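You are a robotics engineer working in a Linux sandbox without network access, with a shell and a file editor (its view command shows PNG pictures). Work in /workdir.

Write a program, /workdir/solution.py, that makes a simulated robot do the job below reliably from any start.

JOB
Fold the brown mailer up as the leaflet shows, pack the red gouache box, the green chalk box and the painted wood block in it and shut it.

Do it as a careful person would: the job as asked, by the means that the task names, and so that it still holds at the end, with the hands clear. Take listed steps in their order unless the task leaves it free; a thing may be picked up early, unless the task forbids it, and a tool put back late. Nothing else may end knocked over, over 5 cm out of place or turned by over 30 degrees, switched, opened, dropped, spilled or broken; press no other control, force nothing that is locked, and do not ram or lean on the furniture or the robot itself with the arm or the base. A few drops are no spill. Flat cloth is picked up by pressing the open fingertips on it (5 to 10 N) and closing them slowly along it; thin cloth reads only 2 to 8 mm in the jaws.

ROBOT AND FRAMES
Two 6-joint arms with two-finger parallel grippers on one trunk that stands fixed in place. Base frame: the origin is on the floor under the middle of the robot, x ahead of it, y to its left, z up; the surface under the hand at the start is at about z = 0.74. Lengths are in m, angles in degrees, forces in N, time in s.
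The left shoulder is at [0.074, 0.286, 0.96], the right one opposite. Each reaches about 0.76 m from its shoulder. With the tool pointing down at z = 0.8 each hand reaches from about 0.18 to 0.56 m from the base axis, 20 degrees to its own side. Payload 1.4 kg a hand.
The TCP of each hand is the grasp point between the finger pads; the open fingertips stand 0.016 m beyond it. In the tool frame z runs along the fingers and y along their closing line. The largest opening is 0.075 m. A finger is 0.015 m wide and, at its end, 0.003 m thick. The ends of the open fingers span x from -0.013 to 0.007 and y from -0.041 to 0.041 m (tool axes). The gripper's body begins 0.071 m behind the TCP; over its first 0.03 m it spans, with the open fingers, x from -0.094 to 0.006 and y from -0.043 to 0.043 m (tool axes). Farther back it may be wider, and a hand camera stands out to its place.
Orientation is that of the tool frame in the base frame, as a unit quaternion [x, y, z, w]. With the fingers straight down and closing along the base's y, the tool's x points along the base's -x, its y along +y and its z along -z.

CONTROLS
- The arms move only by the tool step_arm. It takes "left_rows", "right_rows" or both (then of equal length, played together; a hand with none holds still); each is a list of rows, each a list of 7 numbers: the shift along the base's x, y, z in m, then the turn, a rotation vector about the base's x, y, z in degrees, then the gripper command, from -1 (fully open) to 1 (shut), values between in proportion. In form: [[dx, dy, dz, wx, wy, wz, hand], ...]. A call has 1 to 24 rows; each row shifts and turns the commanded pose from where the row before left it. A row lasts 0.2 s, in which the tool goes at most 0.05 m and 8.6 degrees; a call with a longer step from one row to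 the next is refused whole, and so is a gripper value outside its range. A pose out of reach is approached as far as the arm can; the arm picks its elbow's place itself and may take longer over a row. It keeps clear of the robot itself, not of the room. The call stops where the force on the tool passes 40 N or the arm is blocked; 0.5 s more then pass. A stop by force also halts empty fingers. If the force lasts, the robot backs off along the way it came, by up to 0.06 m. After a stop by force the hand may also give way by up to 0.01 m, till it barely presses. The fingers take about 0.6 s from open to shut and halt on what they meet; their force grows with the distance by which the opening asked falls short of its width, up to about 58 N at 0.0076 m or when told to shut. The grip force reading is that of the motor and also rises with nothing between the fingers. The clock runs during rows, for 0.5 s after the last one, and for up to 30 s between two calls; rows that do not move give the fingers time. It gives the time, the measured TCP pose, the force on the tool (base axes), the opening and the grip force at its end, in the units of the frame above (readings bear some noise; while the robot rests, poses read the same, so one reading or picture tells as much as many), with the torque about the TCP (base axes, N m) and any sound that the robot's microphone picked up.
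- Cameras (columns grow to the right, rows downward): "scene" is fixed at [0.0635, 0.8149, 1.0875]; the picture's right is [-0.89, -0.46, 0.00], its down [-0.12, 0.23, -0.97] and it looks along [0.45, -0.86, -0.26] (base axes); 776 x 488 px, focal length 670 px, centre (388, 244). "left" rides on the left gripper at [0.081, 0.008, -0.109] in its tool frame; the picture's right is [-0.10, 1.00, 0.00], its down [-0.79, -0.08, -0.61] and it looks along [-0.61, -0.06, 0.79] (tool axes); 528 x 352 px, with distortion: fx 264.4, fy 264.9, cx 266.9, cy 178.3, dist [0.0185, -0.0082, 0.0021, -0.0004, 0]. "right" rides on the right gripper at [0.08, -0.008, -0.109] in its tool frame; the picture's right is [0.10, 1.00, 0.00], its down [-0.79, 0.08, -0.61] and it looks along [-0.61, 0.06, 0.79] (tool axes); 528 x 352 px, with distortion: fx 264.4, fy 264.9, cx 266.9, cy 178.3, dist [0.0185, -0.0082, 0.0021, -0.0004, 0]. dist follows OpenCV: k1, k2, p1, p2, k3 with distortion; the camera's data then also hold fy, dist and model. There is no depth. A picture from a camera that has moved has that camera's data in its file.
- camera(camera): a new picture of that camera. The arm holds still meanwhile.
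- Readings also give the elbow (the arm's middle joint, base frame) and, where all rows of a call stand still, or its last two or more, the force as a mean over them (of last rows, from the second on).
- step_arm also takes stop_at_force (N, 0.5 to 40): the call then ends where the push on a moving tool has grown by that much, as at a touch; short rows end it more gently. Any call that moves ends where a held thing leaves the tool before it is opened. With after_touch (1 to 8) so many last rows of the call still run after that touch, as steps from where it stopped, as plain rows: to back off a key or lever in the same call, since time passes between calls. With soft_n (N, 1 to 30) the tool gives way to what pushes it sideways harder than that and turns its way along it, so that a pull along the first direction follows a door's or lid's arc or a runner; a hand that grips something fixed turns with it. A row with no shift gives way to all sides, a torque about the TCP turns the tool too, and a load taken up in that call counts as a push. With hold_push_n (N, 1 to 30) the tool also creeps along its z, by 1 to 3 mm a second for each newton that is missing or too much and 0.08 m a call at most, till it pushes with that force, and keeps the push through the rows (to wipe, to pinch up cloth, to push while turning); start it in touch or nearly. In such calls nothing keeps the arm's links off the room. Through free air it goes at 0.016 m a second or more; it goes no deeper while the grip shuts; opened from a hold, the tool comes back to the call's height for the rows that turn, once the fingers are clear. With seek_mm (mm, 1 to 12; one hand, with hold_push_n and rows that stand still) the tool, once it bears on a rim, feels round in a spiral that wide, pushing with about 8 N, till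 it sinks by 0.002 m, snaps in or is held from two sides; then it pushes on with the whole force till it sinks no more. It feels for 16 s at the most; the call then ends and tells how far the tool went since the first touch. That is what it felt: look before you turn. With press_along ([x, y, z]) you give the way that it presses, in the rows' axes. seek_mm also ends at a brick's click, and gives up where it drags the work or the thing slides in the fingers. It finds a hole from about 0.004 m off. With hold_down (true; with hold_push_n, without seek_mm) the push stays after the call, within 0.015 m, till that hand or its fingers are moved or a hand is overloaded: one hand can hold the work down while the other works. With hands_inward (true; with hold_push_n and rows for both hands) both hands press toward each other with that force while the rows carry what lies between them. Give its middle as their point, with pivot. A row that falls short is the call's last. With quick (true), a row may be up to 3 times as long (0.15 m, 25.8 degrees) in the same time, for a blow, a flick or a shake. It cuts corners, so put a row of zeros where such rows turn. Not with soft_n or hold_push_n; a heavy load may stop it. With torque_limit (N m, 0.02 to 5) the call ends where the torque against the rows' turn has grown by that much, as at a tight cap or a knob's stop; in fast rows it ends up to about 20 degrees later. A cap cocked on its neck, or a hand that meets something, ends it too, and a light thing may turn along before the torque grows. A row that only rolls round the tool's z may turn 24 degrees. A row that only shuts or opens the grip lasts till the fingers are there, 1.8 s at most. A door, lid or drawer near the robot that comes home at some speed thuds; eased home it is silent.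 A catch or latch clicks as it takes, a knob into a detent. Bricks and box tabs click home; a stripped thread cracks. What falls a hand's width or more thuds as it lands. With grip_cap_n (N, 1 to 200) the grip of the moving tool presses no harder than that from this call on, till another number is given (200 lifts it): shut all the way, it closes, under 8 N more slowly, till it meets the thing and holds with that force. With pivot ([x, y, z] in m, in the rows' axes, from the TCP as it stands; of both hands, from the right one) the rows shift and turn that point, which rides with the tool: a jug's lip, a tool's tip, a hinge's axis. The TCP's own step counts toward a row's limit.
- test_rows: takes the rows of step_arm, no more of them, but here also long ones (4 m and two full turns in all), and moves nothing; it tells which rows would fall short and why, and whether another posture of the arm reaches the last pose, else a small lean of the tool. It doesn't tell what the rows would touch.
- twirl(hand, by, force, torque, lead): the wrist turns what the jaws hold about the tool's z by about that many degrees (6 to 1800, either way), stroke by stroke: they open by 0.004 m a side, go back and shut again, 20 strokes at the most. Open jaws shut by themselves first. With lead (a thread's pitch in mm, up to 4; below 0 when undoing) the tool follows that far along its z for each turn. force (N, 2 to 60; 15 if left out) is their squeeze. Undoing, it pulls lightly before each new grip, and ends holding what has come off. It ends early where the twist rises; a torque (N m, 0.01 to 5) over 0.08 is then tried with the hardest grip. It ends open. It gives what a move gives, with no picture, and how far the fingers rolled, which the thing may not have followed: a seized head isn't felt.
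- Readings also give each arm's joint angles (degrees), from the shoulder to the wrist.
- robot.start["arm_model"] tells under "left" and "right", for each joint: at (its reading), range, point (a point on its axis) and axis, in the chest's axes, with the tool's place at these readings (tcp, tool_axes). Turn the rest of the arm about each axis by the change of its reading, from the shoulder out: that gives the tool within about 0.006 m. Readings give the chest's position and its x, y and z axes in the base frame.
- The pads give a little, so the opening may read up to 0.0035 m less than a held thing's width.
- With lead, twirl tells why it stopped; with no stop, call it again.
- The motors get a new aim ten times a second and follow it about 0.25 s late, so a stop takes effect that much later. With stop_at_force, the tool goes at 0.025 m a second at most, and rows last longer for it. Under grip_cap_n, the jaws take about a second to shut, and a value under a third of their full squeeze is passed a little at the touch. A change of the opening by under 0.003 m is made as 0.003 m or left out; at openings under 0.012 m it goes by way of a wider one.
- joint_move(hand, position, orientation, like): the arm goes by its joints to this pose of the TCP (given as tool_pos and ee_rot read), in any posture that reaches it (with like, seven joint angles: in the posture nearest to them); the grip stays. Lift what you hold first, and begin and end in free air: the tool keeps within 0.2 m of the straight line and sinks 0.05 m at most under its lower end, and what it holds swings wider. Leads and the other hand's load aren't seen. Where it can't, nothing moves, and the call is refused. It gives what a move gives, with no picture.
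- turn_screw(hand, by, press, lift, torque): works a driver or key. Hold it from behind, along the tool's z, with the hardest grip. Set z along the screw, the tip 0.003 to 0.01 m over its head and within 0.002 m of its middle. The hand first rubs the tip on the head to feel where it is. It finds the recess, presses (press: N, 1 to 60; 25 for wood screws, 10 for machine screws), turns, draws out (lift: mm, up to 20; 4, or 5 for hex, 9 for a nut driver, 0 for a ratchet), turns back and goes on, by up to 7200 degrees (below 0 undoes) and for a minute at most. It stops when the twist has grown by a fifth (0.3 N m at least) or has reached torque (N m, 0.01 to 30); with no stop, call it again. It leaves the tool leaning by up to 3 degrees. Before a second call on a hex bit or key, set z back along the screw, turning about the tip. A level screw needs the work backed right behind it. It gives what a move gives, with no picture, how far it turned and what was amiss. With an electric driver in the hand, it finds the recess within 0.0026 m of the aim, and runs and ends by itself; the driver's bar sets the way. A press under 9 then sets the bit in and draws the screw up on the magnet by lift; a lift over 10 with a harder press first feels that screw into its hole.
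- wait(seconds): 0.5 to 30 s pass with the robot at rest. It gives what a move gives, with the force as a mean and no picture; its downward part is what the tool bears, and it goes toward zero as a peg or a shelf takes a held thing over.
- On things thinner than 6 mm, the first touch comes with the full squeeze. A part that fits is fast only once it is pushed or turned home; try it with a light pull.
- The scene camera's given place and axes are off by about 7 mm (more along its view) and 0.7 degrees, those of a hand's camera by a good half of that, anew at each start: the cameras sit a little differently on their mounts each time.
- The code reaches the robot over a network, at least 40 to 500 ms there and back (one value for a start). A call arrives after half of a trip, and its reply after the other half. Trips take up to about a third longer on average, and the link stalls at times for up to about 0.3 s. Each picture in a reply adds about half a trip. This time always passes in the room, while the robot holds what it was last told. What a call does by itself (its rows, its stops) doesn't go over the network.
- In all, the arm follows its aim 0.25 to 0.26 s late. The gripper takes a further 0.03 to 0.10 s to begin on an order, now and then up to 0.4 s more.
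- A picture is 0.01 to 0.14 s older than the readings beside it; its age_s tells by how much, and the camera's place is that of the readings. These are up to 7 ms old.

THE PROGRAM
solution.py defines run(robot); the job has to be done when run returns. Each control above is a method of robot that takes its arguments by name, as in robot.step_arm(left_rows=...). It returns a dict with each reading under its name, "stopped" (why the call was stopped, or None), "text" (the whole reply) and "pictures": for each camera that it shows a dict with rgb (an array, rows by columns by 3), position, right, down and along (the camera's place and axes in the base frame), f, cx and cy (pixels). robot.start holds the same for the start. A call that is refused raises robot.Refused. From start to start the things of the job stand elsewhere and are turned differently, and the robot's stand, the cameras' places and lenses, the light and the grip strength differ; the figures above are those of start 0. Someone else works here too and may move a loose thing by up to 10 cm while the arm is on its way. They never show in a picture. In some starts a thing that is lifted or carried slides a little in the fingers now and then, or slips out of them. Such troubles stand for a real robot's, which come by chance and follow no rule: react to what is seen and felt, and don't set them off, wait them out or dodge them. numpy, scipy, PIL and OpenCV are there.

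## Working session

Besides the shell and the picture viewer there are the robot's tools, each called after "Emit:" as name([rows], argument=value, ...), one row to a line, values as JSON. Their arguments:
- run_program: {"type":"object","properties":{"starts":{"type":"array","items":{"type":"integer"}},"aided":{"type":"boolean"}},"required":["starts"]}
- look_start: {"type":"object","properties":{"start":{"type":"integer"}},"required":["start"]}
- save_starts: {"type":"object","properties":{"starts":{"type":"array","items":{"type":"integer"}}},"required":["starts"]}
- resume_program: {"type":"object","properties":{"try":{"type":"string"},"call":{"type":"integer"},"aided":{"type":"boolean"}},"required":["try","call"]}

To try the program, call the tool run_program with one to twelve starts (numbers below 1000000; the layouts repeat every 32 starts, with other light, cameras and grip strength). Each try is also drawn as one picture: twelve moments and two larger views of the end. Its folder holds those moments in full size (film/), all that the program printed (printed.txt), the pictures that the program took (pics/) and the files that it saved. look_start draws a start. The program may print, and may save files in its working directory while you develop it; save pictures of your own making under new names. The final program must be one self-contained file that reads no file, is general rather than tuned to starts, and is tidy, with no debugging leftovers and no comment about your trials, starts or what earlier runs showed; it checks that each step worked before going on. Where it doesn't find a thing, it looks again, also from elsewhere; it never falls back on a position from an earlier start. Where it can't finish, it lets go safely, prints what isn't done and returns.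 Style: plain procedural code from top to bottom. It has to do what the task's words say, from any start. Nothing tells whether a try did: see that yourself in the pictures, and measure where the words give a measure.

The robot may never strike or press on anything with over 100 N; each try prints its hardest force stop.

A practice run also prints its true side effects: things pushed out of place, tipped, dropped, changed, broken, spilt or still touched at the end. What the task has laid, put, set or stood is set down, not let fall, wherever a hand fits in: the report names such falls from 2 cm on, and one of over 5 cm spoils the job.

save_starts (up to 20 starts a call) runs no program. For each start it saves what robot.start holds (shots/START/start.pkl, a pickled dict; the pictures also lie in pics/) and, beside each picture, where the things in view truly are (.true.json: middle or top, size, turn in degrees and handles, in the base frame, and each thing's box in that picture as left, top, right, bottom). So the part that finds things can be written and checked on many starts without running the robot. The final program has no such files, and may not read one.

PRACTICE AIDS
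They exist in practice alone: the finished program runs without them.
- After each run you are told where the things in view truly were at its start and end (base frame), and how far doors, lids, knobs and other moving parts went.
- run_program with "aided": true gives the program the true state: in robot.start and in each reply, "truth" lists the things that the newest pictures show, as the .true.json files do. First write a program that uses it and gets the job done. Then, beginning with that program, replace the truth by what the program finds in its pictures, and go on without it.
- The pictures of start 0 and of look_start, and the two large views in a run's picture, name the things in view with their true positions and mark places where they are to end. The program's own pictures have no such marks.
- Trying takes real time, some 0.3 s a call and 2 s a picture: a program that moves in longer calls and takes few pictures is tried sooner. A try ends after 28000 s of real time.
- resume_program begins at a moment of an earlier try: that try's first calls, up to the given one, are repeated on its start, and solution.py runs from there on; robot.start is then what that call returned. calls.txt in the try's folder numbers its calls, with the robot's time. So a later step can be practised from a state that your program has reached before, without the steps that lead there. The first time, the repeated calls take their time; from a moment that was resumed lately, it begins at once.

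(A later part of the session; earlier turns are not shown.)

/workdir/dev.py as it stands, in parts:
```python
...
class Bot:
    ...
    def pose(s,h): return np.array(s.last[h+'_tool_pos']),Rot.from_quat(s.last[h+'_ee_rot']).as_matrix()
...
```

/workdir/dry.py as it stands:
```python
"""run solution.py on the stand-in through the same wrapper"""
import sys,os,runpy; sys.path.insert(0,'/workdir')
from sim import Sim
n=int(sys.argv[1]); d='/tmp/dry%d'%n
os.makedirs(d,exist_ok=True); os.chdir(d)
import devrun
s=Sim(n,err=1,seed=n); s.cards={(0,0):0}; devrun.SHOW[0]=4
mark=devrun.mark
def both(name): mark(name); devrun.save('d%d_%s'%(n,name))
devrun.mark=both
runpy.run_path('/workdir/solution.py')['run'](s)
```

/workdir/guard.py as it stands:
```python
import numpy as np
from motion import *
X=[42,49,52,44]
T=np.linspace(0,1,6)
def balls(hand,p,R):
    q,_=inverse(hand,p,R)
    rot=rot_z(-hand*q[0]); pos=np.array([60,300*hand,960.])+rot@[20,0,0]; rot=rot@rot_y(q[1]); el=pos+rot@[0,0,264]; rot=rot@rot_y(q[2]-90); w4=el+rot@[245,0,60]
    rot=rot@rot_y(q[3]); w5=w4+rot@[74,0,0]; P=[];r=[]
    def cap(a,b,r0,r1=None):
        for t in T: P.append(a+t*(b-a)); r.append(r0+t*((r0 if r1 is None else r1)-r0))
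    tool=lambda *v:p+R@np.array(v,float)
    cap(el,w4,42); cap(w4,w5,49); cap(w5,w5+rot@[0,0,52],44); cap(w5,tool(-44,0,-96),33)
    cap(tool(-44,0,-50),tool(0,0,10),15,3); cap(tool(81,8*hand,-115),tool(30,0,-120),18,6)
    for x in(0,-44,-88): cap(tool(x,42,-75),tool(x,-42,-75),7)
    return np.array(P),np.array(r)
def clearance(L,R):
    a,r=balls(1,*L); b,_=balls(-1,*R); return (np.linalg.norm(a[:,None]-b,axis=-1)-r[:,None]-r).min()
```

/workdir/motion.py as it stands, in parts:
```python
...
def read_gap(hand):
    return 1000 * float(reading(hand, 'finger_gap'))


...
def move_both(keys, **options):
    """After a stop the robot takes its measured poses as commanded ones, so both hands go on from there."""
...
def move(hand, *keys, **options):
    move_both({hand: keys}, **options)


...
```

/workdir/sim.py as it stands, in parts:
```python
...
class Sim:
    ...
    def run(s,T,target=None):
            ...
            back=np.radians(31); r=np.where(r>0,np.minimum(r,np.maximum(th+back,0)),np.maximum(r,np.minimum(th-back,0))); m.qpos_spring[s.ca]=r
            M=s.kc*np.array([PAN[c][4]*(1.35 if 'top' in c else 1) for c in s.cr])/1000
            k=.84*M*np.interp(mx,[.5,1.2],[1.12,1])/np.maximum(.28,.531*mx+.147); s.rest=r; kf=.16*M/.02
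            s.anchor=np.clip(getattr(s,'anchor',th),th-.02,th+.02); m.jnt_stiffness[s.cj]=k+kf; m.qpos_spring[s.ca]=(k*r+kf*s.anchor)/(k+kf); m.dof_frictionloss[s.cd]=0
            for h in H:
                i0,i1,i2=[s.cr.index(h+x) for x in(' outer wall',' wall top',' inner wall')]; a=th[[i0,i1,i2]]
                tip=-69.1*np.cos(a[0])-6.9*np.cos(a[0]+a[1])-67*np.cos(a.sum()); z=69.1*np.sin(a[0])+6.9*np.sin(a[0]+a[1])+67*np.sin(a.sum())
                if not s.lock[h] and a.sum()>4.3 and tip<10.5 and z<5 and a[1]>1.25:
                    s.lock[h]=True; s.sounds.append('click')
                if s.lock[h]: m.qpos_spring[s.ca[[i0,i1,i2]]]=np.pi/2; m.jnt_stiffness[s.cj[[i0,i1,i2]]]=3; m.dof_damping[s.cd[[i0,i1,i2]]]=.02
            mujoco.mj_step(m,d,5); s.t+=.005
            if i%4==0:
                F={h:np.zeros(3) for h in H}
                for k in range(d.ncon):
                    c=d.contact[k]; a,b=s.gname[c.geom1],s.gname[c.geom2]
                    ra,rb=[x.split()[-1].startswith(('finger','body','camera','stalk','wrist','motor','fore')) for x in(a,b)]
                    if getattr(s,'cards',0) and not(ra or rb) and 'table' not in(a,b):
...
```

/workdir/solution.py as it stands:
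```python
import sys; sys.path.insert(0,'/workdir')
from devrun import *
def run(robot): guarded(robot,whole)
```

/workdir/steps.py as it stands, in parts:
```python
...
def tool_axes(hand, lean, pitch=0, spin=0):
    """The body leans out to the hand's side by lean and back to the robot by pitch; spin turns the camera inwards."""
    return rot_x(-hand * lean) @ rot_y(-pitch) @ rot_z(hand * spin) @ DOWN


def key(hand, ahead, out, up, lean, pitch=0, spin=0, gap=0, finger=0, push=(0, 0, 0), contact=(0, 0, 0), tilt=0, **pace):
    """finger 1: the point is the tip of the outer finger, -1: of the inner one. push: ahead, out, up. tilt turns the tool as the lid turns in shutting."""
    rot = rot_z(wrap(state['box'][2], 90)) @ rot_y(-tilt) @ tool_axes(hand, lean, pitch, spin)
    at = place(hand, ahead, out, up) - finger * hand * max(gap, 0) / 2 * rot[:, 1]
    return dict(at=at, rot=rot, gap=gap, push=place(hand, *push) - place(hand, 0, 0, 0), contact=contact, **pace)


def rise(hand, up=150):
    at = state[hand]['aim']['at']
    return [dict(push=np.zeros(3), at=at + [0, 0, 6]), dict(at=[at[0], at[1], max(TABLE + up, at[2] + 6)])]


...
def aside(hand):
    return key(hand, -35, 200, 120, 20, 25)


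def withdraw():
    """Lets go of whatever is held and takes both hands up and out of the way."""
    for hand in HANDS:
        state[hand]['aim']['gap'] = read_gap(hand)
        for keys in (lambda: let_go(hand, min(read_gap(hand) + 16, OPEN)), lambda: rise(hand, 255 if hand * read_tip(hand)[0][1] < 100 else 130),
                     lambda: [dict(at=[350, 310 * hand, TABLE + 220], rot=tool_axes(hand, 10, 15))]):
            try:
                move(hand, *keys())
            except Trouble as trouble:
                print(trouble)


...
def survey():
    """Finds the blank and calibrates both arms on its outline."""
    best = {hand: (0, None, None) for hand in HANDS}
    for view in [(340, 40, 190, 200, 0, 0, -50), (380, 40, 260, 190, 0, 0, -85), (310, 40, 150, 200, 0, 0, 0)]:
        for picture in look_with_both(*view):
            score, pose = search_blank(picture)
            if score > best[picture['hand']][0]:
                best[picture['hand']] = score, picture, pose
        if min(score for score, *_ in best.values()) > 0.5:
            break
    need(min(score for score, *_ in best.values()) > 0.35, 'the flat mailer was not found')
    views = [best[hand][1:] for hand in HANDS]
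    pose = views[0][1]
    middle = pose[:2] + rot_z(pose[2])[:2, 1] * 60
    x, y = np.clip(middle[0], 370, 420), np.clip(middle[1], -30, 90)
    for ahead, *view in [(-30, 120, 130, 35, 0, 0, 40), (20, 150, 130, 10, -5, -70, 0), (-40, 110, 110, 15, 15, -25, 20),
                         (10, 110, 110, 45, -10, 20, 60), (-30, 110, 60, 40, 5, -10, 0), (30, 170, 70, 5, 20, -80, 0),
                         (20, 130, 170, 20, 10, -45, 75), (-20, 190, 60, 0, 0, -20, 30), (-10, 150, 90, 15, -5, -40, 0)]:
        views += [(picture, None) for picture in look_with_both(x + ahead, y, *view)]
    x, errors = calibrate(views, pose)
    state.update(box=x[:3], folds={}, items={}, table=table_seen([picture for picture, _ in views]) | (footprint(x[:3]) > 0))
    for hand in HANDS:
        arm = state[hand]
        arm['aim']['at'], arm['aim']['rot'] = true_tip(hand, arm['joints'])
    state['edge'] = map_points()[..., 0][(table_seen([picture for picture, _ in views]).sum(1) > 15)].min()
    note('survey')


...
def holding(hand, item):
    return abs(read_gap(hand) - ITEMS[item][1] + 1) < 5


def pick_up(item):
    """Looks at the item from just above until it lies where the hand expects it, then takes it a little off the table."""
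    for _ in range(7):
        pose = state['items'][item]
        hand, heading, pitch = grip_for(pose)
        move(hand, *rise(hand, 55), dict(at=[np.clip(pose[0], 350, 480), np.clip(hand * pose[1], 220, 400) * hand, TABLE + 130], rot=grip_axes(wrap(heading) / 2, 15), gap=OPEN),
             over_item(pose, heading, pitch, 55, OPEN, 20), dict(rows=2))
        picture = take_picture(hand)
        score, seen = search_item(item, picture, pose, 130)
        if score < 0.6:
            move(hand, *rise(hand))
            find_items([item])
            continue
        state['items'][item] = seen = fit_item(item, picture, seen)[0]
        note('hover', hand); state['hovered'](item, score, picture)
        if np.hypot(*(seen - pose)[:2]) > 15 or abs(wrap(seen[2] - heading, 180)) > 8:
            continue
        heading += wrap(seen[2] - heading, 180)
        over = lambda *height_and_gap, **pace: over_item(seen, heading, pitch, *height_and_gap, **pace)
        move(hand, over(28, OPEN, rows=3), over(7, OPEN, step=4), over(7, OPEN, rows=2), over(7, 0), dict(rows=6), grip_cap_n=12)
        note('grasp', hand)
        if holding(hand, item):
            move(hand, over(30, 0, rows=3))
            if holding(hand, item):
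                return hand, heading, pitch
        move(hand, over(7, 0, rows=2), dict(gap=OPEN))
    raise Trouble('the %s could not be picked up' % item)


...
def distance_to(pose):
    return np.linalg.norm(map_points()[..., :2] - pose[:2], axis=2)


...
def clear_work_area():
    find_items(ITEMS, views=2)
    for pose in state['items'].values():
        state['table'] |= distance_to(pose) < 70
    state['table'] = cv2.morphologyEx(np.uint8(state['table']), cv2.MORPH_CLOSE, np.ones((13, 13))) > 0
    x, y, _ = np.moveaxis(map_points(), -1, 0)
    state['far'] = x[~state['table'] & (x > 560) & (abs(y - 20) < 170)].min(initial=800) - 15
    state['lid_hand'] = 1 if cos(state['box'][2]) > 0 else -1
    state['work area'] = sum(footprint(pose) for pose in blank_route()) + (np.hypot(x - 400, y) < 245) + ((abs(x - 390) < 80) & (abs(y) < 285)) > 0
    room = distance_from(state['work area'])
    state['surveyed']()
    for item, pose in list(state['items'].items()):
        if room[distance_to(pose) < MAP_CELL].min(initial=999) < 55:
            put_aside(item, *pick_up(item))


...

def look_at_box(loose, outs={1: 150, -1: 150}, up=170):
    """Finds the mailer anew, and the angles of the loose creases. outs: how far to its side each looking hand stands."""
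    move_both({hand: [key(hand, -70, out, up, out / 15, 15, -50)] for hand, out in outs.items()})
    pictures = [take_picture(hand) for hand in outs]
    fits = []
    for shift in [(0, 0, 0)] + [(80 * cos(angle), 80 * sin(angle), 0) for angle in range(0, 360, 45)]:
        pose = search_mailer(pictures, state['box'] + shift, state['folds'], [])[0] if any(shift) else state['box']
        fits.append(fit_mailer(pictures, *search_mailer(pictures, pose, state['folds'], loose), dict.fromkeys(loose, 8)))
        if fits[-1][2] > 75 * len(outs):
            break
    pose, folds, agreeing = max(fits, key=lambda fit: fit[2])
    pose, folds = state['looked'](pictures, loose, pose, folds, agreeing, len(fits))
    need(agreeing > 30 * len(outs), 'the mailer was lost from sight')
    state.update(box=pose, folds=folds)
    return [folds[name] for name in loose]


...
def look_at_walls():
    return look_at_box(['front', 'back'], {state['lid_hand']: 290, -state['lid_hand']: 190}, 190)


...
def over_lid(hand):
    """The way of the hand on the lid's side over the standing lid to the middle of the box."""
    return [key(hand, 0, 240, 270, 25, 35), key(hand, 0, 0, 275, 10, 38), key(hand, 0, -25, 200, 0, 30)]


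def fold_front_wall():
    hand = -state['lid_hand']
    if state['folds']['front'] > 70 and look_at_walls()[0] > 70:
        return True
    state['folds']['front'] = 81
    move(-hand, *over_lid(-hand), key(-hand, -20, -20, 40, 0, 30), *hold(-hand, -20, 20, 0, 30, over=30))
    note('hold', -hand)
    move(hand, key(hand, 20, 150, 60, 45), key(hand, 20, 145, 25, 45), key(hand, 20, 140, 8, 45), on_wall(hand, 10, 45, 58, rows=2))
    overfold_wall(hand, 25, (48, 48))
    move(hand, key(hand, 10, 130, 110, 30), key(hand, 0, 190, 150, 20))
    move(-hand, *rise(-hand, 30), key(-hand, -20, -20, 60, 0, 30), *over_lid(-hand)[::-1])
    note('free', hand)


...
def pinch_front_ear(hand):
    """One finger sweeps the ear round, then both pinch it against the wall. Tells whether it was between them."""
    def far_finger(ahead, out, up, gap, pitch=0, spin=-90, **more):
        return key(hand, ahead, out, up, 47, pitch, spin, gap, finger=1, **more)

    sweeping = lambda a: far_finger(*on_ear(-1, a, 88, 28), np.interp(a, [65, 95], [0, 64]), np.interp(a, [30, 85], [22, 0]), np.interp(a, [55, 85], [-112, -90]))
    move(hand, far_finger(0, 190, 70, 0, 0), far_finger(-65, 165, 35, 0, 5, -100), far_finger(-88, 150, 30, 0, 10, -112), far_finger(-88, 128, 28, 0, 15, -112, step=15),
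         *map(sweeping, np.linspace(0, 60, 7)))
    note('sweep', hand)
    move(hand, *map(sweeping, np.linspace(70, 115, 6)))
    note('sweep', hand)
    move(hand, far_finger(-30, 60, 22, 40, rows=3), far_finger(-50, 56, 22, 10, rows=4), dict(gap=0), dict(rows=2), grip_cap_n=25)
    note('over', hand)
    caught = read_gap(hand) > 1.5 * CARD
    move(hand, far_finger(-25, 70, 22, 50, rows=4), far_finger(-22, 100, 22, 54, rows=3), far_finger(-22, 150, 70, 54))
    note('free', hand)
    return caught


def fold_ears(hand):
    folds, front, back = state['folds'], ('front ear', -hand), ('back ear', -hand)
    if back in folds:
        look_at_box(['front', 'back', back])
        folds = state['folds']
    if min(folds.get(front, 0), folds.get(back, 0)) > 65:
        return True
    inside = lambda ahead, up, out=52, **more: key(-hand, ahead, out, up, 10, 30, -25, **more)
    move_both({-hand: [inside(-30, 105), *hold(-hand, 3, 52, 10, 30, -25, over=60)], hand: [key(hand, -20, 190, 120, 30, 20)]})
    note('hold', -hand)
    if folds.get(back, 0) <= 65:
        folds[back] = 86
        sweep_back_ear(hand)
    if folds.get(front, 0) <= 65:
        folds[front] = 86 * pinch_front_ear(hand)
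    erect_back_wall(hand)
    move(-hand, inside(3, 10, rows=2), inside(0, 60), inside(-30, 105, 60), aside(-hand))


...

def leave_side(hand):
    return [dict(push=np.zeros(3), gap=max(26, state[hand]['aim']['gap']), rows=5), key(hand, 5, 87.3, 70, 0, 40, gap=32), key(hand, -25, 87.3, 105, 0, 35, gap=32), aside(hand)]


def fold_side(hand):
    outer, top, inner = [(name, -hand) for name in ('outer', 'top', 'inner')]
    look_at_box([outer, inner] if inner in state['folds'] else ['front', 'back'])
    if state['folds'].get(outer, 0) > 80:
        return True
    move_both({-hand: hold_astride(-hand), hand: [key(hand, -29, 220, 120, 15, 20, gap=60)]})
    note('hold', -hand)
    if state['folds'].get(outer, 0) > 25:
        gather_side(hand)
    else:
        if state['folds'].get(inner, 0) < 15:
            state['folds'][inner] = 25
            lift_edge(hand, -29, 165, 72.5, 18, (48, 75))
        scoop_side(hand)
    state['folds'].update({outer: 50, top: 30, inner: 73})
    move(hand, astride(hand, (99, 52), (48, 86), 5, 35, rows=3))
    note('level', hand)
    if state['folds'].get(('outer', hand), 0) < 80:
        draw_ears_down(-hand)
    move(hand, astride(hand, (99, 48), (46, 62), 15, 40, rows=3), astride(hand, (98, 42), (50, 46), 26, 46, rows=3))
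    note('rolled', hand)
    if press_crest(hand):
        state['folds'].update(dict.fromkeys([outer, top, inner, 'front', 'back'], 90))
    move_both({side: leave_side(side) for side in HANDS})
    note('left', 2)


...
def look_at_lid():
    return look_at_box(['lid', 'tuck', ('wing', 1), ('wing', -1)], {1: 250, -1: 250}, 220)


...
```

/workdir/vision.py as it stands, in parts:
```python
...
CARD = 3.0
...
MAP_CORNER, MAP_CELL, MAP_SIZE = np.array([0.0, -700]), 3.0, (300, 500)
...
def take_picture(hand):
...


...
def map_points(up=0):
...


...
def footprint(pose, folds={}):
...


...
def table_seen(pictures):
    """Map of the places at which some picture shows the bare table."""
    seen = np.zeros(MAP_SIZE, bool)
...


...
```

```bash
cd /workdir; python3 - <<'E'
s=open('steps.py').read()
def rep(a,b,n=1):
    global s
    assert s.count(a)>=1,a
    s=s.replace(a,b)
rep('''def look_at_box(loose, outs={1: 150, -1: 150}, up=170):
    """Finds the mailer anew, and the angles of the loose creases. outs: how far to its side each looking hand stands."""
    move_both({hand: [key(hand, -70, out, up, out / 15, 15, -50)] for hand, out in outs.items()})
    pictures = [take_picture(hand) for hand in outs]
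    fits = []
''','''def look_at_box(loose, views=((-15, 150, 175, 3, 0, -85, OPEN), (-70, 150, 170, 10, 15, -50)), farther={}):
    """Finds the mailer anew and gives the angles of the loose creases. A hand may stand farther out than the view says."""
    pictures, fits = [], []
    for ahead, out, *view in views:
        move_both({hand: [key(hand, ahead, out + farther.get(hand, 0), *view)] for hand in HANDS})
        pictures += [take_picture(hand) for hand in HANDS]
''')
rep("75 * len(outs)","75 * len(pictures)"); rep("30 * len(outs)","30 * len(pictures)")
rep("look_at_box(['front', 'back'], {state['lid_hand']: 290, -state['lid_hand']: 190}, 190)","look_at_box(['front', 'back'], [(-70, 190, 190, 15, 15, -50)], {state['lid_hand']: 100})")
rep("{1: 250, -1: 250}, 220)","[(-10, 230, 210, 15, 0, -85, OPEN), (-70, 230, 210, 15, 15, -50, OPEN)])")
rep("    move(-hand, *over_lid(-hand), key(-hand, -20, -20, 40, 0, 30)","    move(hand, key(hand, 20, 240, 90, 40))\n    move(-hand, *over_lid(-hand), key(-hand, -20, -20, 40, 0, 30)")
rep("key(hand, 0, 190, 150, 20))\n    move(-hand, *rise","key(hand, 0, 260, 130, 30))\n    move(-hand, *rise")
rep("144","142")
rep('''    """One finger sweeps the ear round, then both pinch it against the wall. Tells whether it was between them."""''','''    """One finger sweeps the ear round, then both pinch it against the wall."""''')
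rep("dict(gap=0), dict(rows=2), grip_cap_n=25)","dict(rows=6), grip_cap_n=25)")
rep("    caught = read_gap(hand) > 1.5 * CARD\n","");rep("    return caught\n","")
rep("folds[front] = 86 * pinch_front_ear(hand)","folds[front] = 86\n        pinch_front_ear(hand)")
rep("look_at_box(['front', 'back', back])","look_at_box(['front', 'back', front, back])")
rep("""    state['edge'] = map_points()[..., 0][(table_seen([picture for picture, _ in views]).sum(1) > 15)].min()
""","")
rep("""table=table_seen([picture for picture, _ in views]) | (footprint(x[:3]) > 0))""","""table=table_seen([picture for picture, _ in views]))""")
rep("""    for pose in state['items'].values():
        state['table'] |= distance_to(pose) < 70
""","""    x, y, _ = np.moveaxis(map_points(), -1, 0)
    state['edge'] = x[cv2.erode(np.uint8(state['table']), np.ones((7, 15))).sum(1) > 20].min() - 3 * MAP_CELL
    state['table'] |= (footprint(state['box']) > 0) | (np.min([distance_to(pose) for pose in state['items'].values()], 0) < 70)
""")
rep("""np.ones((13, 13))) > 0
    x, y, _ = np.moveaxis(map_points(), -1, 0)
""","""np.ones((13, 13))) * (x > state['edge']) > 0
""")
open('steps.py','w').write(s)
E
(timeout 575 python3 dry.py 23 > /tmp/d23.txt 2>&1 &) ; timeout 575 python3 dry.py 15 > /tmp/d15.txt 2>&1; grep -v '^\s*$' /tmp/d23.txt | cut -c1-200 | sed -n '3p;/== side+1/,$p' | head -130
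```

```text
         edge 123.0 far 785.0 lid hand -1 box [ 320.5  168.6 -131.3] red 1.08 [ 0.6 -1.8 -0.4] gre 1.94 [ 2.8 -1.2 -0.2] pai 0.95 [ 2.   1.3 -1. ]
== side+1
180 368 look    {} <>
         agree 850/1 front 83/82 back 88/86 err[ 0.1 -0.7 -0.2] 
181 372 hold   r e(-1,2,4) w1 F(-2,-1,20) g50  {rf-1|rO 20} <>
183 380 top    l e(-2,-8,0) w2 F(0,4,3) g60 lt=7 lI=45  {rf-1|rO 29 lf1|table 11 lf1|lI 16} <>
186 391 top    l e(-1,-12,-6) w3 F(0,1,0) g60 lO=7 lt=9 lI=68 box(0,0,0)  {lf1|lI 8 rf-1|rO 30 lf1|table 18} <>
187 393 set    l e(0,3,-1) w1 F(0,0,0) g60 lO=2 lt=2 lI=36  {rf-1|rO 30} <>
189 402 in     l e(-5,0,-2) w1 F(-1,0,0) g58 lfe=90 lO=90 lt=6 lI=50  {rf-1|rO 31} <>
190 403 level  l e(-1,-5,4) w1 F(-1,0,1) g61 lt=10 lI=70  {rf-1|rO 29} <>
192 408 drag   r e(-2,3,-4) w1 F(0,0,3) g28 F=92 rfe=96  {rf-1|rO 20} <>
194 412 stroke r e(6,-2,4) w3 F(-3,0,16) g3 F=88 B=90 rbe=91 rfe=91 lO=88 lI=72 box(2,0,0)  {rbody|rfe 10 rf1|rfe 7 rf1|rbe 10 rf-1|rbe 7} <>
195 414 rolled l e(0,-7,3) w2 F(-1,-1,1) g48 B=92 lO=90 lI=116 lW=0 box(3,1,0)  {rf1|rbe 8 rf-1|rbe 5 lf1|lO 5} <>
197 418 crest  l e(5,-3,1) w2 F(1,-2,11) g8 F=91 rbe=89 rfe=89 lbe=90 lt=55 lI=125 |90.3 54.7 125.0|  {lf-1|lI 32 rf1|rbe 4 rf-1|rbe 6 lf1|lO 38 lbody|lt 24} <base|lbe 12 lfe|lO 32 lbe|lI 82 lfe|lI 40
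198 422 crest  l e(2,-8,-2) w2 F(-3,1,31) g14 rW=2 lt=92 lI=88 |90.3 92.1 88.5|  {lf1|lO 7 lf-1|lI 7 rf1|rbe 7 rf-1|rbe 6 lbody|lt 24} <base|rbe 5 lfe|lO 9 lfe|lI 10 lbe|lO 9 lbe|lI 11>
199 424 crest  l e(3,-10,-1) w3 F(8,-3,20) g18 lt=90 |89.4 89.7 89.8|  {lbody|lt 31 lf1|lO 49 lf-1|lI 45 rf1|rbe 6 rf-1|rbe 8 rf-1|rO 5} <base|rbe 4 base|lbe 4 lfe|lO 12 lfe|lI 9 lbe|lO 14 lbe|lI 10>
200 425 crest  l e(2,-4,-1) w1 F(-4,-1,24) g10 lI=90 |90.3 90.5 90.2|  {lbody|lt 31 rf1|rbe 4 rf-1|rbe 6 rf-1|rO 5 lf1|lO 26 lf-1|lI 38} <lfe|lO 7 lfe|lI 11 lbe|lI 15 lbe|lO 8>
201 428 crest  l e(2,-1,-2) w1 F(5,3,21) g16 lt=91 |90.3 91.3 89.3| CLEAR40  {lbody|lt 15 lf1|lO 13 lf-1|lI 15 rf1|rbe 4 rf-1|rbe 7 rf-1|rO 5} <lfe|lO 5 lfe|lI 4 lbe|lO 5>
202 430 crest  l e(2,2,-2) w1 F(-3,2,30) g20 lI=88 |90.3 92.1 88.3| CLEAR37  {lbody|lt 30 lf1|lO 39 lf-1|lI 38 rf-1|rbe 6 rf-1|rO 5} <lfe|lO 14 lfe|lI 11 lbe|lO 13 lbe|lI 11>
203 432 crest  l e(0,-2,-5) w1 F(4,3,9) g9 |89.0 92.4 88.9| CLEAR43  {lbody|lt 30 rf1|rbe 9 rf-1|rbe 6 rf-1|rO 5 lf1|lO 41 lf-1|lI 39} <lfe|lO 8 lfe|lI 18 lbe|lO 6 lbe|lI 25>
204 435 crest  l e(0,-6,-2) w2 F(-6,1,36) g14 |90.3 92.3 88.3|  {lbody|lt 30 lf1|lO 5 lf-1|lI 8 rf1|rbe 7 rf-1|rbe 6 rf-1|rO 5} <lbe|lI 9>
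205 437 crest  l e(0,-10,-1) w3 F(-2,-5,26) g18 lt=89 |89.3 89.4 89.6|  {lbody|lt 37 lf1|lO 52 lf-1|lI 47 rf-1|rbe 6 rf-1|rO 5} <lfe|lO 16 lfe|lI 16 lbe|lO 18 lbe|lI 13>
206 439 crest  l e(0,-3,-2) w1 F(-4,5,26) g9 lt=91 |90.4 91.0 89.6|  {lbody|lt 33 lf1|lO 26 rf-1|rbe 5 rf-1|rO 6 lf-1|lI 26} <lfe|lO 7 lfe|lI 7 lbe|lO 6 lbe|lI 8>
207 441 crest  l e(0,0,-2) w2 F(-2,3,26) g16 |90.3 91.5 89.1| CLEAR40  {lbody|lt 16 lf1|lO 13 lf-1|lI 14 rf1|rbe 5 rf-1|rbe 6 rf-1|rO 5} <lfe|lO 6 lfe|lI 5 lbe|lO 5 lbe|lI 5>
208 443 crest  l e(0,3,-2) w1 F(-4,2,31) g20 F=89 |90.3 92.2 88.3| CLEAR37  {lbody|lt 31 lf1|lO 34 lf-1|lI 40 rf1|rbe 4 rf-1|rbe 6 rf-1|rO 4} <lfe|lO 13 lfe|lI 9 lbe|lO 14 lbe|lI 11>
209 445 crest  l e(-1,-2,-5) w1 F(-2,2,15) g9 lt=93 |89.0 92.6 88.7| box(2,2,0) CLEAR43  {lbody|lt 31 rf1|rbe 8 rf-1|rbe 6 rf-1|rO 6 lf1|lO 36 lf-1|lI 34} <lfe|lO 8 lfe|lI 10 lbe|lO 6 lbe|lI 28>
210 449 crest  l e(-1,-6,-3) w2 F(6,2,24) g14 |90.3 92.3 88.3|  {lbody|lt 30 lf1|lO 5 lf-1|lI 8 rf1|rbe 7 rf-1|rbe 6 rf-1|rO 5} <lbe|lI 10>
211 450 crest  l e(-1,-9,-1) w3 F(-2,-5,26) g18 lt=89 |89.3 89.4 89.6|  {lbody|lt 34 lf1|lO 50 lf-1|lI 47 rf-1|rbe 6 rf-1|rO 5} <lfe|lO 15 lfe|lI 8 lbe|lO 14 lbe|lI 13>
212 452 crest  l e(-1,-3,-2) w2 F(-3,1,22) g9 |90.3 90.9 89.7|  {lbody|lt 33 lf1|lO 26 rf-1|rbe 5 rf-1|rO 5 lf-1|lI 26} <lfe|lO 6 lfe|lI 6 lbe|lO 6 lbe|lI 9>
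213 454 crest  l e(-1,0,-2) w2 F(-6,1,33) g16 lt=92 |90.3 91.6 89.0| CLEAR40  {lbody|lt 21 lf1|lO 14 lf-1|lI 14 rf1|rbe 4 rf-1|rbe 8} <lfe|lO 6 lfe|lI 4 lbe|lO 5>
214 457 crest  l e(-1,3,-2) w1 F(-5,3,31) g20 |90.3 92.2 88.2| box(2,1,0) CLEAR37  {lbody|lt 34 lf1|lO 35 lf-1|lI 37 rf-1|rbe 6} <lfe|lO 13 lfe|lI 9 lbe|lO 13 lbe|lI 10>
215 458 crest  l e(-1,-2,-5) w1 F(3,7,10) g9 |88.9 92.6 88.4| CLEAR43  {lbody|lt 31 rf1|rbe 7 rf-1|rbe 7 lf1|lO 40 lf-1|lI 33} <lfe|lO 9 lfe|lI 15 lbe|lO 10 lbe|lI 44>
216 462 crest  l e(-2,-6,-3) w2 F(5,2,24) g14 rfe=91 |90.3 92.3 88.2|  {lf1|lO 7 lf-1|lI 10 rf1|rbe 6 rf-1|rbe 8 lbody|lt 32} <lbe|lI 8>
217 464 crest  l e(-1,-10,-1) w3 F(7,-3,19) g18 lt=89 |89.3 89.4 89.6|  {lbody|lt 36 lf1|lO 53 lf-1|lI 47 rf-1|rbe 6} <lfe|lO 15 lfe|lI 15 lbe|lO 17 lbe|lI 13>
218 466 crest  l e(-1,-3,-2) w2 F(-2,2,22) g9 lI=90 |90.3 90.8 89.9|  {lbody|lt 33 lf1|lO 26 rf-1|rbe 6 lf-1|lI 25} <lfe|lO 8 lfe|lI 9 lbe|lO 8 lbe|lI 10>
219 468 crest  l e(-1,0,-2) w2 F(-3,2,27) g15 rbe=91 lt=91 |90.3 91.4 89.2| CLEAR40  {lbody|lt 16 lf1|lO 13 lf-1|lI 14 rf1|rbe 4 rf-1|rbe 12} <lfe|lO 6 lfe|lI 4 lbe|lO 5 lbe|lI 5>
220 470 crest  l e(-1,3,-2) w1 F(-6,2,32) g20 lI=88 |90.3 92.3 88.2| CLEAR37  {lbody|lt 32 lf1|lO 36 lf-1|lI 39 rf1|rbe 5 rf-1|rbe 10} <lfe|lO 13 lfe|lI 8 lbe|lO 12 lbe|lI 10>
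221 473 left   l e(-1,3,-2) w1 F(0,0,0) g0 r e(3,3,2) w1 F(0,0,0) g0 B=88 lI=90 CLEAR7  {lbody|lt 32 rf1|base 11 rf-1|base 19 rf-1|rbe 6 rf-1|rO 9} <>
227 479 look   box(0,0,0)  {} <>
         agree 783/1 outer-1 89/90 inner-1 96/90 err[ 0.4 -0.3 -0. ] 
MARK side+1 call 227 real 241
== side-1
233 483 look    {} <>
         agree 905/1 front 89/89 back 87/86 err[-0.  -0.7 -0.2] 
234 488 hold   l e(0,2,0) w0 F(-4,3,28) g50  {lf-1|base 21 lf1|table 11} <>
236 496 top    r e(-2,-8,0) w1 F(-1,3,3) g60 F=87 rt=7 rI=46  {lf1|table 13 rf-1|table 20 rf-1|rI 18} <>
239 507 top    r e(-3,-11,-8) w2 F(0,1,1) g60 rO=3 rI=72  {lf1|table 13 rf-1|rI 9 rf-1|table 15} <>
240 509 set    r e(1,3,1) w1 F(0,0,0) g60 rt=2 rI=39  {lf1|table 13} <>
242 518 in     r e(-3,-1,-2) w1 F(0,1,0) g58 rO=86 rt=6 rI=60  {lf1|table 13} <>
243 519 level  r e(-1,-4,5) w1 F(-1,0,0) g61 rO=89 rt=9 rI=72  {lf1|table 11 rf-1|rO 6} <>
244 521 rolled r e(-3,-5,-1) w1 F(-1,-1,1) g48 rbe=89 rfe=89 rO=86 rI=123  {lf1|table 12 rf-1|rO 7} <>
246 525 crest  r e(4,-3,2) w2 F(1,-6,9) g9 rO=90 rt=58 |90.2 58.1 121.7|  {lf1|table 14 rf1|rI 36 rf-1|rO 30 rbody|rt 37} <rfe|rI 22 rbe|rO 24 rbe|rI 31 rfe|rO 18>
247 529 crest  r e(2,-6,0) w1 F(-7,1,36) g16 rt=92 rI=88 |90.3 92.2 88.4|  {lf1|table 15 rbody|rt 43 rf1|rI 8 rf-1|rO 7} <rbe|rO 4 rbe|rI 6>
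248 531 crest  r e(-1,-10,0) w3 F(-3,-2,28) g18 rt=90 |89.4 89.8 89.8|  {lf1|table 17 rbody|rt 31 rf1|rI 45 rf-1|rO 54} <rfe|rO 14 rfe|rI 14 rbe|rO 18 rbe|rI 15>
249 533 crest  r e(-2,-3,-1) w3 F(4,6,22) g9 |90.4 90.9 89.8|  {lf1|table 14 rbody|rt 30 rf-1|rO 25 rf1|rI 19} <rfe|rO 10 rfe|rI 14 rbe|rO 15 rbe|rI 16>
250 535 crest  r e(-2,1,-2) w1 F(3,2,30) g18 rt=93 |90.3 92.6 88.1|  {lf1|table 15 rbody|rt 38 rf1|rI 15 rf-1|rO 13} <rfe|rO 6 rfe|rI 5 rbe|rO 7 rbe|rI 5>
251 537 crest  r e(-2,0,-2) w2 F(-10,2,33) g20 |90.3 91.9 88.6|  {lf1|table 22 rbody|rt 41 rf1|rI 47 rf-1|rO 54} <rfe|rO 17 rfe|rI 15 rbe|rO 21 rbe|rI 17>
252 539 crest  r e(-2,-4,-3) w1 F(3,-13,10) g9 |89.1 92.1 88.7|  {lf1|table 13 rbody|rt 39 rf-1|rO 26 rf1|rI 34} <rfe|rO 8 rfe|rI 12 rbe|rO 9 rbe|rI 13>
253 542 crest  r e(-2,-7,-1) w1 F(-9,1,38) g16 |90.3 92.3 88.3|  {lf1|table 14 rbody|rt 33 rf1|rI 7 rf-1|rO 7} <rfe|rI 5 rbe|rI 5>
254 544 crest  r e(-4,-11,-1) w3 F(11,0,22) g18 rt=90 |89.4 89.8 89.8| box(1,1,0)  {lf1|table 17 rbody|rt 30 rf1|rI 45 rf-1|rO 55} <rfe|rO 17 rfe|rI 13 rbe|rO 16 rbe|rI 17>
255 546 crest  r e(-4,-4,-2) w3 F(-16,8,41) g9 |90.4 90.9 89.8|  {lf1|table 12 rbody|rt 30 rf-1|rO 26 rf1|rI 21} <rfe|rO 11 rfe|rI 14 rbe|rO 14 rbe|rI 16>
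256 548 crest  r e(-4,0,-2) w1 F(4,2,28) g18 rt=93 |90.3 92.7 88.0|  {lf1|table 9 rbody|rt 43 rf1|rI 16 rf-1|rO 15} <rfe|rO 6 rfe|rI 6 rbe|rO 7 rbe|rI 6>
257 550 crest  r e(-3,-1,-2) w2 F(-10,2,34) g20 |90.3 92.0 88.5| box(2,2,0)  {lf1|table 22 rbody|rt 46 rf1|rI 46 rf-1|rO 55} <rfe|rO 16 rfe|rI 15 rbe|rO 19 rbe|rI 15>
258 552 crest  r e(-4,-4,-4) w2 F(3,0,9) g9 |88.9 92.9 88.5|  {lf1|table 15 rbody|rt 43 rf-1|rO 26 rf1|rI 34} <rfe|rO 10 rfe|rI 12 rbe|rO 8 rbe|rI 13>
259 556 crest  r e(-3,-8,-1) w1 F(-11,-4,40) g16 B=86 |90.3 92.5 88.1|  {lf1|table 16 rbody|rt 35 rf1|rI 8 rf-1|rO 8} <rfe|rI 5 rbe|rI 6>
260 558 crest  r e(-3,-11,-1) w4 F(-8,-5,28) g18 rt=90 |89.3 89.8 89.7|  {lf1|table 20 rbody|rt 34 rf1|rI 45 rf-1|rO 54} <rfe|rO 16 rfe|rI 15 rbe|rO 19 rbe|rI 17>
261 559 crest  r e(-4,-5,-2) w3 F(-12,7,38) g9 |90.3 91.0 89.8|  {lf1|table 16 rbody|rt 29 rf-1|rO 27 rf1|rI 33} <rfe|rO 9 rfe|rI 13 rbe|rO 11 rbe|rI 14>
262 562 crest  r e(-4,-1,-2) w2 F(3,-2,28) g17 rt=92 |90.3 92.5 88.1|  {lf1|table 16 rbody|rt 44 rf1|rI 16 rf-1|rO 19} <rfe|rO 6 rfe|rI 5 rbe|rO 7 rbe|rI 6>
263 564 crest  r e(-2,-2,-2) w2 F(-12,-2,32) g20 |90.3 92.1 88.4| box(3,3,0)  {lf1|table 21 rbody|rt 43 rf1|rI 47 rf-1|rO 55} <rfe|rO 17 rfe|rI 15 rbe|rO 20 rbe|rI 15>
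264 566 crest  r e(-3,-4,-4) w2 F(4,3,8) g9 |88.8 92.8 88.6| box(3,2,0)  {lf1|table 15 rbody|rt 40 rf-1|rO 39 rf1|rI 39} <rfe|rO 7 rfe|rI 24 rbe|rO 8 rbe|rI 27>
265 569 crest  r e(-3,-8,-1) w1 F(-13,1,42) g16 |90.3 92.5 88.1|  {lf1|table 16 rbody|rt 34 rf1|rI 7 rf-1|rO 6} <rfe|rI 9 rbe|rI 11>
266 571 crest  r e(-3,-12,-1) w4 F(-3,-1,29) g18 rt=90 |89.3 89.7 89.7|  {lf1|table 16 rbody|rt 33 rf1|rI 45 rf-1|rO 55} <rfe|rO 14 rfe|rI 12 rbe|rO 17 rbe|rI 14>
267 573 crest  r e(-3,-5,-1) w3 F(-13,4,40) g9 |90.3 90.9 89.8|  {lf1|table 16 rbody|rt 29 rf-1|rO 27 rf1|rI 19} <rfe|rO 8 rfe|rI 11 rbe|rO 10 rbe|rI 13>
268 575 crest  r e(-3,-1,-2) w2 F(3,-1,29) g17 rt=92 |90.3 92.5 88.1|  {lf1|table 16 rbody|rt 45 rf1|rI 15 rf-1|rO 19} <rfe|rO 7 rfe|rI 5 rbe|rO 8 rbe|rI 6>
269 577 crest  r e(-2,-2,-2) w2 F(-12,-2,32) g20 |90.3 92.0 88.5| box(4,3,0)  {lf1|table 22 rbody|rt 48 rf1|rI 46 rf-1|rO 57} <rfe|rO 16 rfe|rI 12 rbe|rO 18 rbe|rI 14>
270 581 left   l e(-1,3,-2) w1 F(0,0,0) g0 r e(1,3,0) w1 F(0,0,0) g0 F=86 rt=90 rI=90 CLEAR19  {lf1|table 14 lf-1|base 21 rbody|rt 28 rf-1|rO 7} <>
276 586 look   box(1,0,0)  {} <>
         agree 741/1 outer+1 88/90 inner+1 90/90 err[-1.2 -0.5 -0.4] 
MARK side-1 call 276 real 298
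== red
278 590 hover  r e(-2,0,-1) w0 F(0,0,0) g75  {} <>
         red g score 1.23 at [ 397.  -371.    -0.8] err [ 0.5 -3.9 -0.6] grip [-1.  -0.8 33. ]
279 595 grasp  r e(0,0,-1) w0 F(0,0,0) g46  {rf1|red gouache box 12 rf-1|red gouache box 12} <>
281 600 carry  r e(3,3,-3) w0 F(0,0,0) g46 CLEAR-20  {rf1|red gouache box 12 rf-1|red gouache box 12} <>
282 604 down   r e(2,3,0) w0 F(-1,0,1) g46 CLEAR4  {rf1|red gouache box 12 rf-1|red gouache box 13} <>
285 609 inbox  r e(0,0,1) w0 F(0,0,0) g75 CLEAR-5  {rf1|red gouache box 12 rf-1|red gouache box 13} <>
         red g score 1.34 err [-1.2 -4.3  4.8] from box [ 2.9 -5.2  0.1] [(12, 0)]
MARK red call 286 real 306
== gre
288 616 hover  r e(-2,2,0) w0 F(0,0,0) g75  {} <>
         green score 1.90 at [ 482.5 -431.7    0. ] err [-1.7 -3.7 -0.4] grip [-1.  0. 33.]
289 621 grasp  r e(1,-2,-1) w0 F(0,0,1) g42  {} <>
291 627 carry  r e(3,3,-3) w0 F(0,0,0) g42 CLEAR-20  {} <>
292 630 down   r e(3,2,1) w0 F(0,1,1) g42 CLEAR4  {} <>
295 636 inbox  r e(0,0,1) w0 F(0,0,0) g75 CLEAR-4  {} <>
         green score 2.00 err [-2.8 -2.3 -1.1] from box [ 4.5 -4.2  0. ] [(28, 0)]
MARK gre call 296 real 314
== pai
299 646 hover  l e(0,0,0) w0 F(0,0,0) g75  {} <>
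         paint score 1.05 at [289.7 488.9 120.4] err [ 2.7 -2.1 -0.6] grip [  1.  120.4  33. ]
300 651 grasp  l e(0,0,0) w0 F(0,0,0) g50  {lf1|painted wood block 12 lf-1|painted wood block 12} <>
303 662 carry  l e(4,1,0) w1 F(0,0,0) g50  {lf1|painted wood block 12 lf-1|painted wood block 13 lcamera|platform 38} <>
304 664 down   l e(2,3,1) w1 F(0,1,1) g50  {lf1|painted wood block 13 lf-1|painted wood block 12} <>
307 670 inbox  l e(0,0,1) w0 F(0,0,0) g75  {lf1|painted wood block 12 lf-1|painted wood block 12} <>
         paint score 1.10 err [ 0.1  3.7 -1.6] from box [4.6 4.8 0.5] [(44, 0)]
MARK pai call 308 real 324
== flaps
314 679 look    {} <>
         agree 747/1  err[-1.1 -0.4 -0.3] 
316 686 clamp  r e(-1,-2,-3) w0 F(0,0,0) g3 B=90 rW=0 box(2,3,-2)  {rf-1|rW 5 rf-1|Lid 11 rf1|Lid 18 rf1|rW 4} <>
318 692 sweep  l e(3,1,2) w1 F(0,1,1) g0 T=55 margin-13  {rf1|Lid 7 rf-1|Lid 7 rf-1|rW 4} <>
319 694 swept  l e(2,1,6) w1 F(-1,1,1) g0 T=128  {rf1|Lid 7 rf-1|Lid 7 rf-1|rW 4} <>
321 702 free   l e(2,3,0) w1 F(0,0,0) g0 T=79  {rf1|Lid 7 rf1|rW 4 rf-1|Lid 6 rf-1|rW 4} <>
323 708 sweep  l e(2,2,-1) w0 F(0,1,-1) g58 lW=121  {rf1|Lid 17 rf1|rW 4 rf-1|Lid 9 rf-1|rW 6} <>
324 711 pinch  l e(9,3,0) w2 F(1,2,0) g5 rW=2 lW=180 box(2,2,-1)  {lf-1|lW 6 rf1|Lid 32 rf1|rW 4 rf-1|Lid 18 rf-1|rW 11 lf1|Lid 7 lf1|lW 4 lf-1|Lid 14} <>
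326 718 sweep  r e(-1,2,-3) w1 F(0,1,-1) g58 rW=126 box(2,-7,4)  {lf1|Lid 9 lf1|lW 6 lf-1|Lid 14 lf-1|lW 7 rf1|Lid 30 rf-1|Lid 17 rf-1|rW 11} <>
327 721 pinch  r e(6,3,-2) w2 F(-1,2,0) g5 rW=180 box(-2,-5,1) tilt1  {lf1|Lid 13 lf1|lW 8 lf-1|Lid 17 lf-1|lW 6 rf1|rW 8 rf-1|Lid 9 rf-1|rW 6 rf1|Lid 16} <>
329 730 left   l e(1,0,2) w1 F(0,0,0) g0 r e(0,0,2) w0 F(0,0,0) g0 B=85 rW=114 lW=116 box(0,-4,1)  {lf1|Lid 11 lf1|lW 7 lf-1|Lid 14 lf-1|lW 6 rf1|Lid 16 rf1|rW 5 rf-1|Lid 6} <>
MARK flaps call 329 real 368
== shut
335 735 look   box(0,1,0)  {} <>
         agree 1088/1 lid -9/2 tuck 82/78 wing+1 61/114 wing-1 53/116 err[-0.3 -0.8 -0.4]  WRONG wing+1 WRONG wing-1
337 741 V      r e(0,-1,8) w1 F(0,1,2) g38 B=92 Lid=8 T=114 margin0  {} <>
338 743 L48    r e(-3,-1,0) w1 F(-1,1,1) g38 B=90 Lid=52  {} <>
339 744 L55    r e(-3,-2,0) w1 F(-1,1,1) g38 Lid=58  {} <>
340 746 L66    r e(-3,-2,-1) w1 F(-1,1,1) g38 Lid=68 T=112 box(1,2,1)  {} <>
```

```bash
cd /workdir; grep -v '^\s*$' /tmp/d23.txt | cut -c1-200 | sed -n '/L66/,$p' | head -30; python3 - <<'E'
s=open('steps.py').read()
def rep(a,b,n=1):
    global s
    assert s.count(a)>=1,a
    s=s.replace(a,b)
rep("    move_both({side: leave_side(side) for side in HANDS})\n","    leave_side(hand)\n    leave_side(-hand)\n")
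rep("    return [dict(push=np.zeros(3), gap=max(26, state[hand]['aim']['gap']), rows=5), key(hand, 5, 87.3, 70, 0, 40, gap=32), key(hand, -25, 87.3, 105, 0, 35, gap=32), aside(hand)]",
    "    move(hand, dict(push=np.zeros(3), gap=max(26, state[hand]['aim']['gap']), rows=5), key(hand, 5, 87.3, 70, 0, 40, gap=32), key(hand, -25, 87.3, 105, 0, 35, gap=32), aside(hand))")
rep("""            move(hand, over(30, 0, rows=3))
            if holding(hand, item):
                return hand, heading, pitch
        move(hand, over(7, 0, rows=2), dict(gap=OPEN))
""","""            move(hand, over(35, 0, rows=3), dict(at=[max(seen[0], 350), seen[1], TABLE + 35]))
            if holding(hand, item):
                return hand, heading, pitch
        move(hand, dict(gap=OPEN))
""")
rep("""        move(hand, *rise(hand, 55), dict(at=[np.clip(pose[0], 350, 480)""","""        move(-hand, *rise(-hand, 130), resting(-hand))
        move(hand, *rise(hand, 55), dict(at=[np.clip(pose[0], 350, 480)""")
rep("lambda: [dict(at=[350, 310 * hand, TABLE + 220], rot=tool_axes(hand, 10, 15))]):","lambda: [resting(hand)]):")
rep("def withdraw():","""def resting(hand):
    return dict(at=[350, 310 * hand, TABLE + 200], rot=tool_axes(hand, 10, 15))


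def withdraw():""")
rep("look_at_box(['lid', 'tuck', ('wing', 1), ('wing', -1)],","look_at_box(['lid', 'tuck'],")
open('steps.py','w').write(s)
E
sed -i "s/s.sounds.append('click')/s.sounds.append('click, click')/" sim.py
grep -v '^\s*$' /tmp/d15.txt | cut -c1-180 | grep -E 'MARK|Trouble|Trying|WRONG|CLEAR[-12]|platform|leaflet|score' | head -50
```

```text
340 746 L66    r e(-3,-2,-1) w1 F(-1,1,1) g38 Lid=68 T=112 box(1,2,1)  {} <>
341 749 open   r e(7,-1,8) w2 F(0,1,1) g75 B=92 T=102 box(3,3,1)  {} <>
342 751 down   r e(2,1,-4) w1 F(-1,2,7) g75 Lid=90 T=90  {rf-1|Lid 7} <>
344 760 free   r e(0,1,-2) w0 F(0,0,0) g0  {rf-1|Lid 8} <>
350 765 look   box(-1,1,0)  {} <>
         agree 962/1 lid 79/88 tuck 86/91 wing+1 114/113 wing-1 116/115 err[ 0.8 -0.7  0.1] 
352 771 V      r e(0,0,-1) w0 F(0,0,0) g38  {} <>
353 772 L48    r e(-1,0,-3) w0 F(0,0,0) g38  {} <>
354 773 L55    r e(-1,0,-2) w0 F(0,0,0) g38  {} <>
355 775 L66    r e(-1,0,-2) w0 F(0,0,0) g38  {} <>
356 778 open   r e(1,-1,3) w0 F(0,0,0) g75  {} <>
357 780 down   r e(-2,0,-4) w1 F(-1,0,6) g75  {rf-1|Lid 6} <>
MARK survey call 31 real 19
         red g score 1.21 at [ 384.3 -356.6   17.9] err [ 2.3 -3.6 -0.1] grip [-1.  17.9 33. ]
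MARK cleared call 43 real 30
MARK turn call 73 real 58
MARK edge call 84 real 74
 91 146 top    l e(2,-15,-5) w3 F(0,1,0) g60 T=82 box(-2,2,0) CLEAR24  {lf1|T 8 rf-1|Lid 19 lf1|table 23} <>
MARK back call 106 real 98
MARK front call 118 real 111
MARK box call 128 real 119
         agree 828/1 front 83/82 back 88/87 front ear-1 86/101 back ear-1 87/92 err[ 2.1 -2.2 -0. ]  WRONG front ear-1
MARK ears+1 call 151 real 139
         agree 849/1 front 83/82 back 87/86 front ear+1 86/102 back ear+1 86/91 err[ 2.2 -1.4 -0.1]  WRONG front ear+1
MARK ears-1 call 174 real 160
201 418 crest  l e(2,-3,0) w2 F(-1,2,25) g16 lt=91 |90.3 91.3 89.3| CLEAR28  {lbody|lt 15 lf1|lO 12 lf-1|lI 15 rf1|rbe 5 rf-1|rbe 6 rf-1|rO 5} <lfe|lO 6 lfe|lI 5 lbe|lO 6 lbe|lI 6>
202 420 crest  l e(3,0,0) w1 F(-5,2,32) g20 |90.3 92.3 88.2| CLEAR26  {lbody|lt 31 lf1|lO 38 lf-1|lI 43 rf1|rbe 4 rf-1|rbe 7 rf-1|rO 6} <lfe|lO 12 lfe|lI 12 lbe|lO 15 lbe|lI 13>
207 431 crest  l e(1,-2,0) w2 F(-3,1,28) g16 lt=91 |90.3 91.1 89.5| CLEAR28  {lbody|lt 17 lf1|lO 13 lf-1|lI 14 rf1|rbe 6 rf-1|rbe 11 rf-1|rO 7} <lfe|lO 7 lfe|lI 5 lbe|lO 8 lbe|lI 5
208 434 crest  l e(1,1,-1) w1 F(-6,2,32) g20 |90.3 92.3 88.2| CLEAR26  {lbody|lt 32 lf1|lO 37 lf-1|lI 45 rf1|rbe 5 rf-1|rbe 12 rf-1|rO 7} <lfe|lO 18 lfe|lI 13 lbe|lO 22 lbe|lI 14>
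213 445 crest  l e(1,-1,-1) w2 F(-2,1,26) g16 lt=91 |90.3 91.3 89.3| CLEAR28  {lbody|lt 16 lf1|lO 13 lf-1|lI 14 rf1|rbe 6 rf-1|rbe 10 rf-1|rO 8} <lfe|lO 5 lfe|lI 5 lbe|lO 6 lbe|lI 
214 447 crest  l e(1,2,-1) w1 F(-5,4,33) g20 |90.3 92.3 88.2| CLEAR26  {lbody|lt 32 lf1|lO 37 lf-1|lI 50 rf1|rbe 7 rf-1|rbe 10 rf-1|rO 10} <lfe|lO 17 lfe|lI 15 lbe|lO 20 lbe|lI 14>
219 458 crest  l e(0,-2,-1) w2 F(-6,1,35) g16 lt=92 |90.3 91.7 88.9| CLEAR28  {lbody|lt 21 lf1|lO 13 lf-1|lI 14 rf1|rbe 4 rf-1|rbe 10 rf-1|rO 6} <lfe|lO 5 lfe|lI 5 lbe|lO 6 lbe|lI 
220 460 crest  l e(0,2,-1) w1 F(-5,2,33) g20 |90.3 92.4 88.1| box(0,0,0) CLEAR26  {lbody|lt 47 lf1|lO 44 lf-1|lI 34 rf-1|rbe 9} <lfe|lO 12 lfe|lI 9 lbe|lO 12 lbe|lI 9>
221 464 left   l e(-2,3,-2) w1 F(0,0,0) g0 r e(2,3,1) w1 F(0,0,0) g0 F=88 B=86 lt=90 lI=90 CLEAR-4  {lbody|lt 33 rf1|base 5 rf-1|base 11 rf-1|rbe 6 rf-1|rO 8} <>
MARK side+1 call 227 real 242
270 570 left   l e(-1,3,-2) w1 F(0,0,0) g0 r e(3,3,1) w1 F(0,0,0) g0 rt=90 rI=90 box(1,2,-1) CLEAR10  {lf1|table 14 lf-1|base 24 rbody|rt 31 rf-1|rO 5} <>
MARK side-1 call 276 real 292
         red g score 1.30 at [ 392.8 -365.7   -0.5] err [ 0.9 -2.7 -0. ] grip [-1.  -0.5 33. ]
281 590 carry  r e(5,0,-2) w1 F(0,0,0) g46 CLEAR-33  {rf1|red gouache box 6 rf-1|red gouache box 6} <>
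282 593 down   r e(1,5,0) w1 F(-1,1,3) g46 CLEAR-8  {rf1|red gouache box 6 rf-1|red gouache box 12} <>
285 599 inbox  r e(2,-1,2) w1 F(0,0,0) g75 CLEAR-18  {} <base|red gouache box 4>
         red g score 1.33 err [-0.6 -3.7  2.2] from box [ 4.1 -6.9 -0.7] [(12, 0)]
MARK red call 286 real 299
         green score 1.84 at [ 549.6 -377.3   24.9] err [-0.4 -3.3 -0.1] grip [-1.  24.9 33. ]
292 618 carry  r e(2,4,-3) w1 F(0,0,0) g42 CLEAR-33  {rf1|green chalk box 12 rf-1|green chalk box 12} <>
293 621 down   r e(1,4,1) w1 F(0,0,1) g42 CLEAR-8  {rf1|green chalk box 12 rf-1|green chalk box 12} <>
296 627 inbox  r e(2,-1,2) w1 F(0,0,0) g75 CLEAR-17  {rf1|green chalk box 12 rf-1|green chalk box 12} <>
         green score 2.00 err [-0.3 -4.4  2.2] from box [ 3.8 -6.3 -0.7] [(28, 0)]
MARK gre call 297 real 307
         paint score 0.98 at [471.6 341.6  14.1] err [ 1.6 -0.4  0.1] grip [ 1.  14.1 33. ]
         paint score 1.09 err [0.5 1.  1.7] from box [ 3.   3.4 -0.2] [(44, 0)]
MARK pai call 307 real 315
Trying again: a place is out of reach of the left arm [497. 133. 951.] [  1.  58.  43.  94.  18. -71.] -6.69321320502263
Trying again: a place is out of reach of the left arm [500. 132. 951.] [  1.  69.  21. 110.  19. -77.] -22.663456522029435
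Trying again: a place is out of reach of the left arm [498. 142. 946.] [  0.  56.  46.  91.  21. -73.] -4.124691904504218
Trying again: a place is out of reach of the left arm [501. 141. 946.] [  1.  65.  29. 104.  22. -78.] -17.181823385766734
Trying again: a place is out of reach of the left arm [500. 152. 942.] [ -0.  54.  47.  90.  25. -76.] -3.0192512123723247
    raise Trouble(what)
motion.Trouble: folding the wings and the tuck
MARK failed call 371 real 379
```

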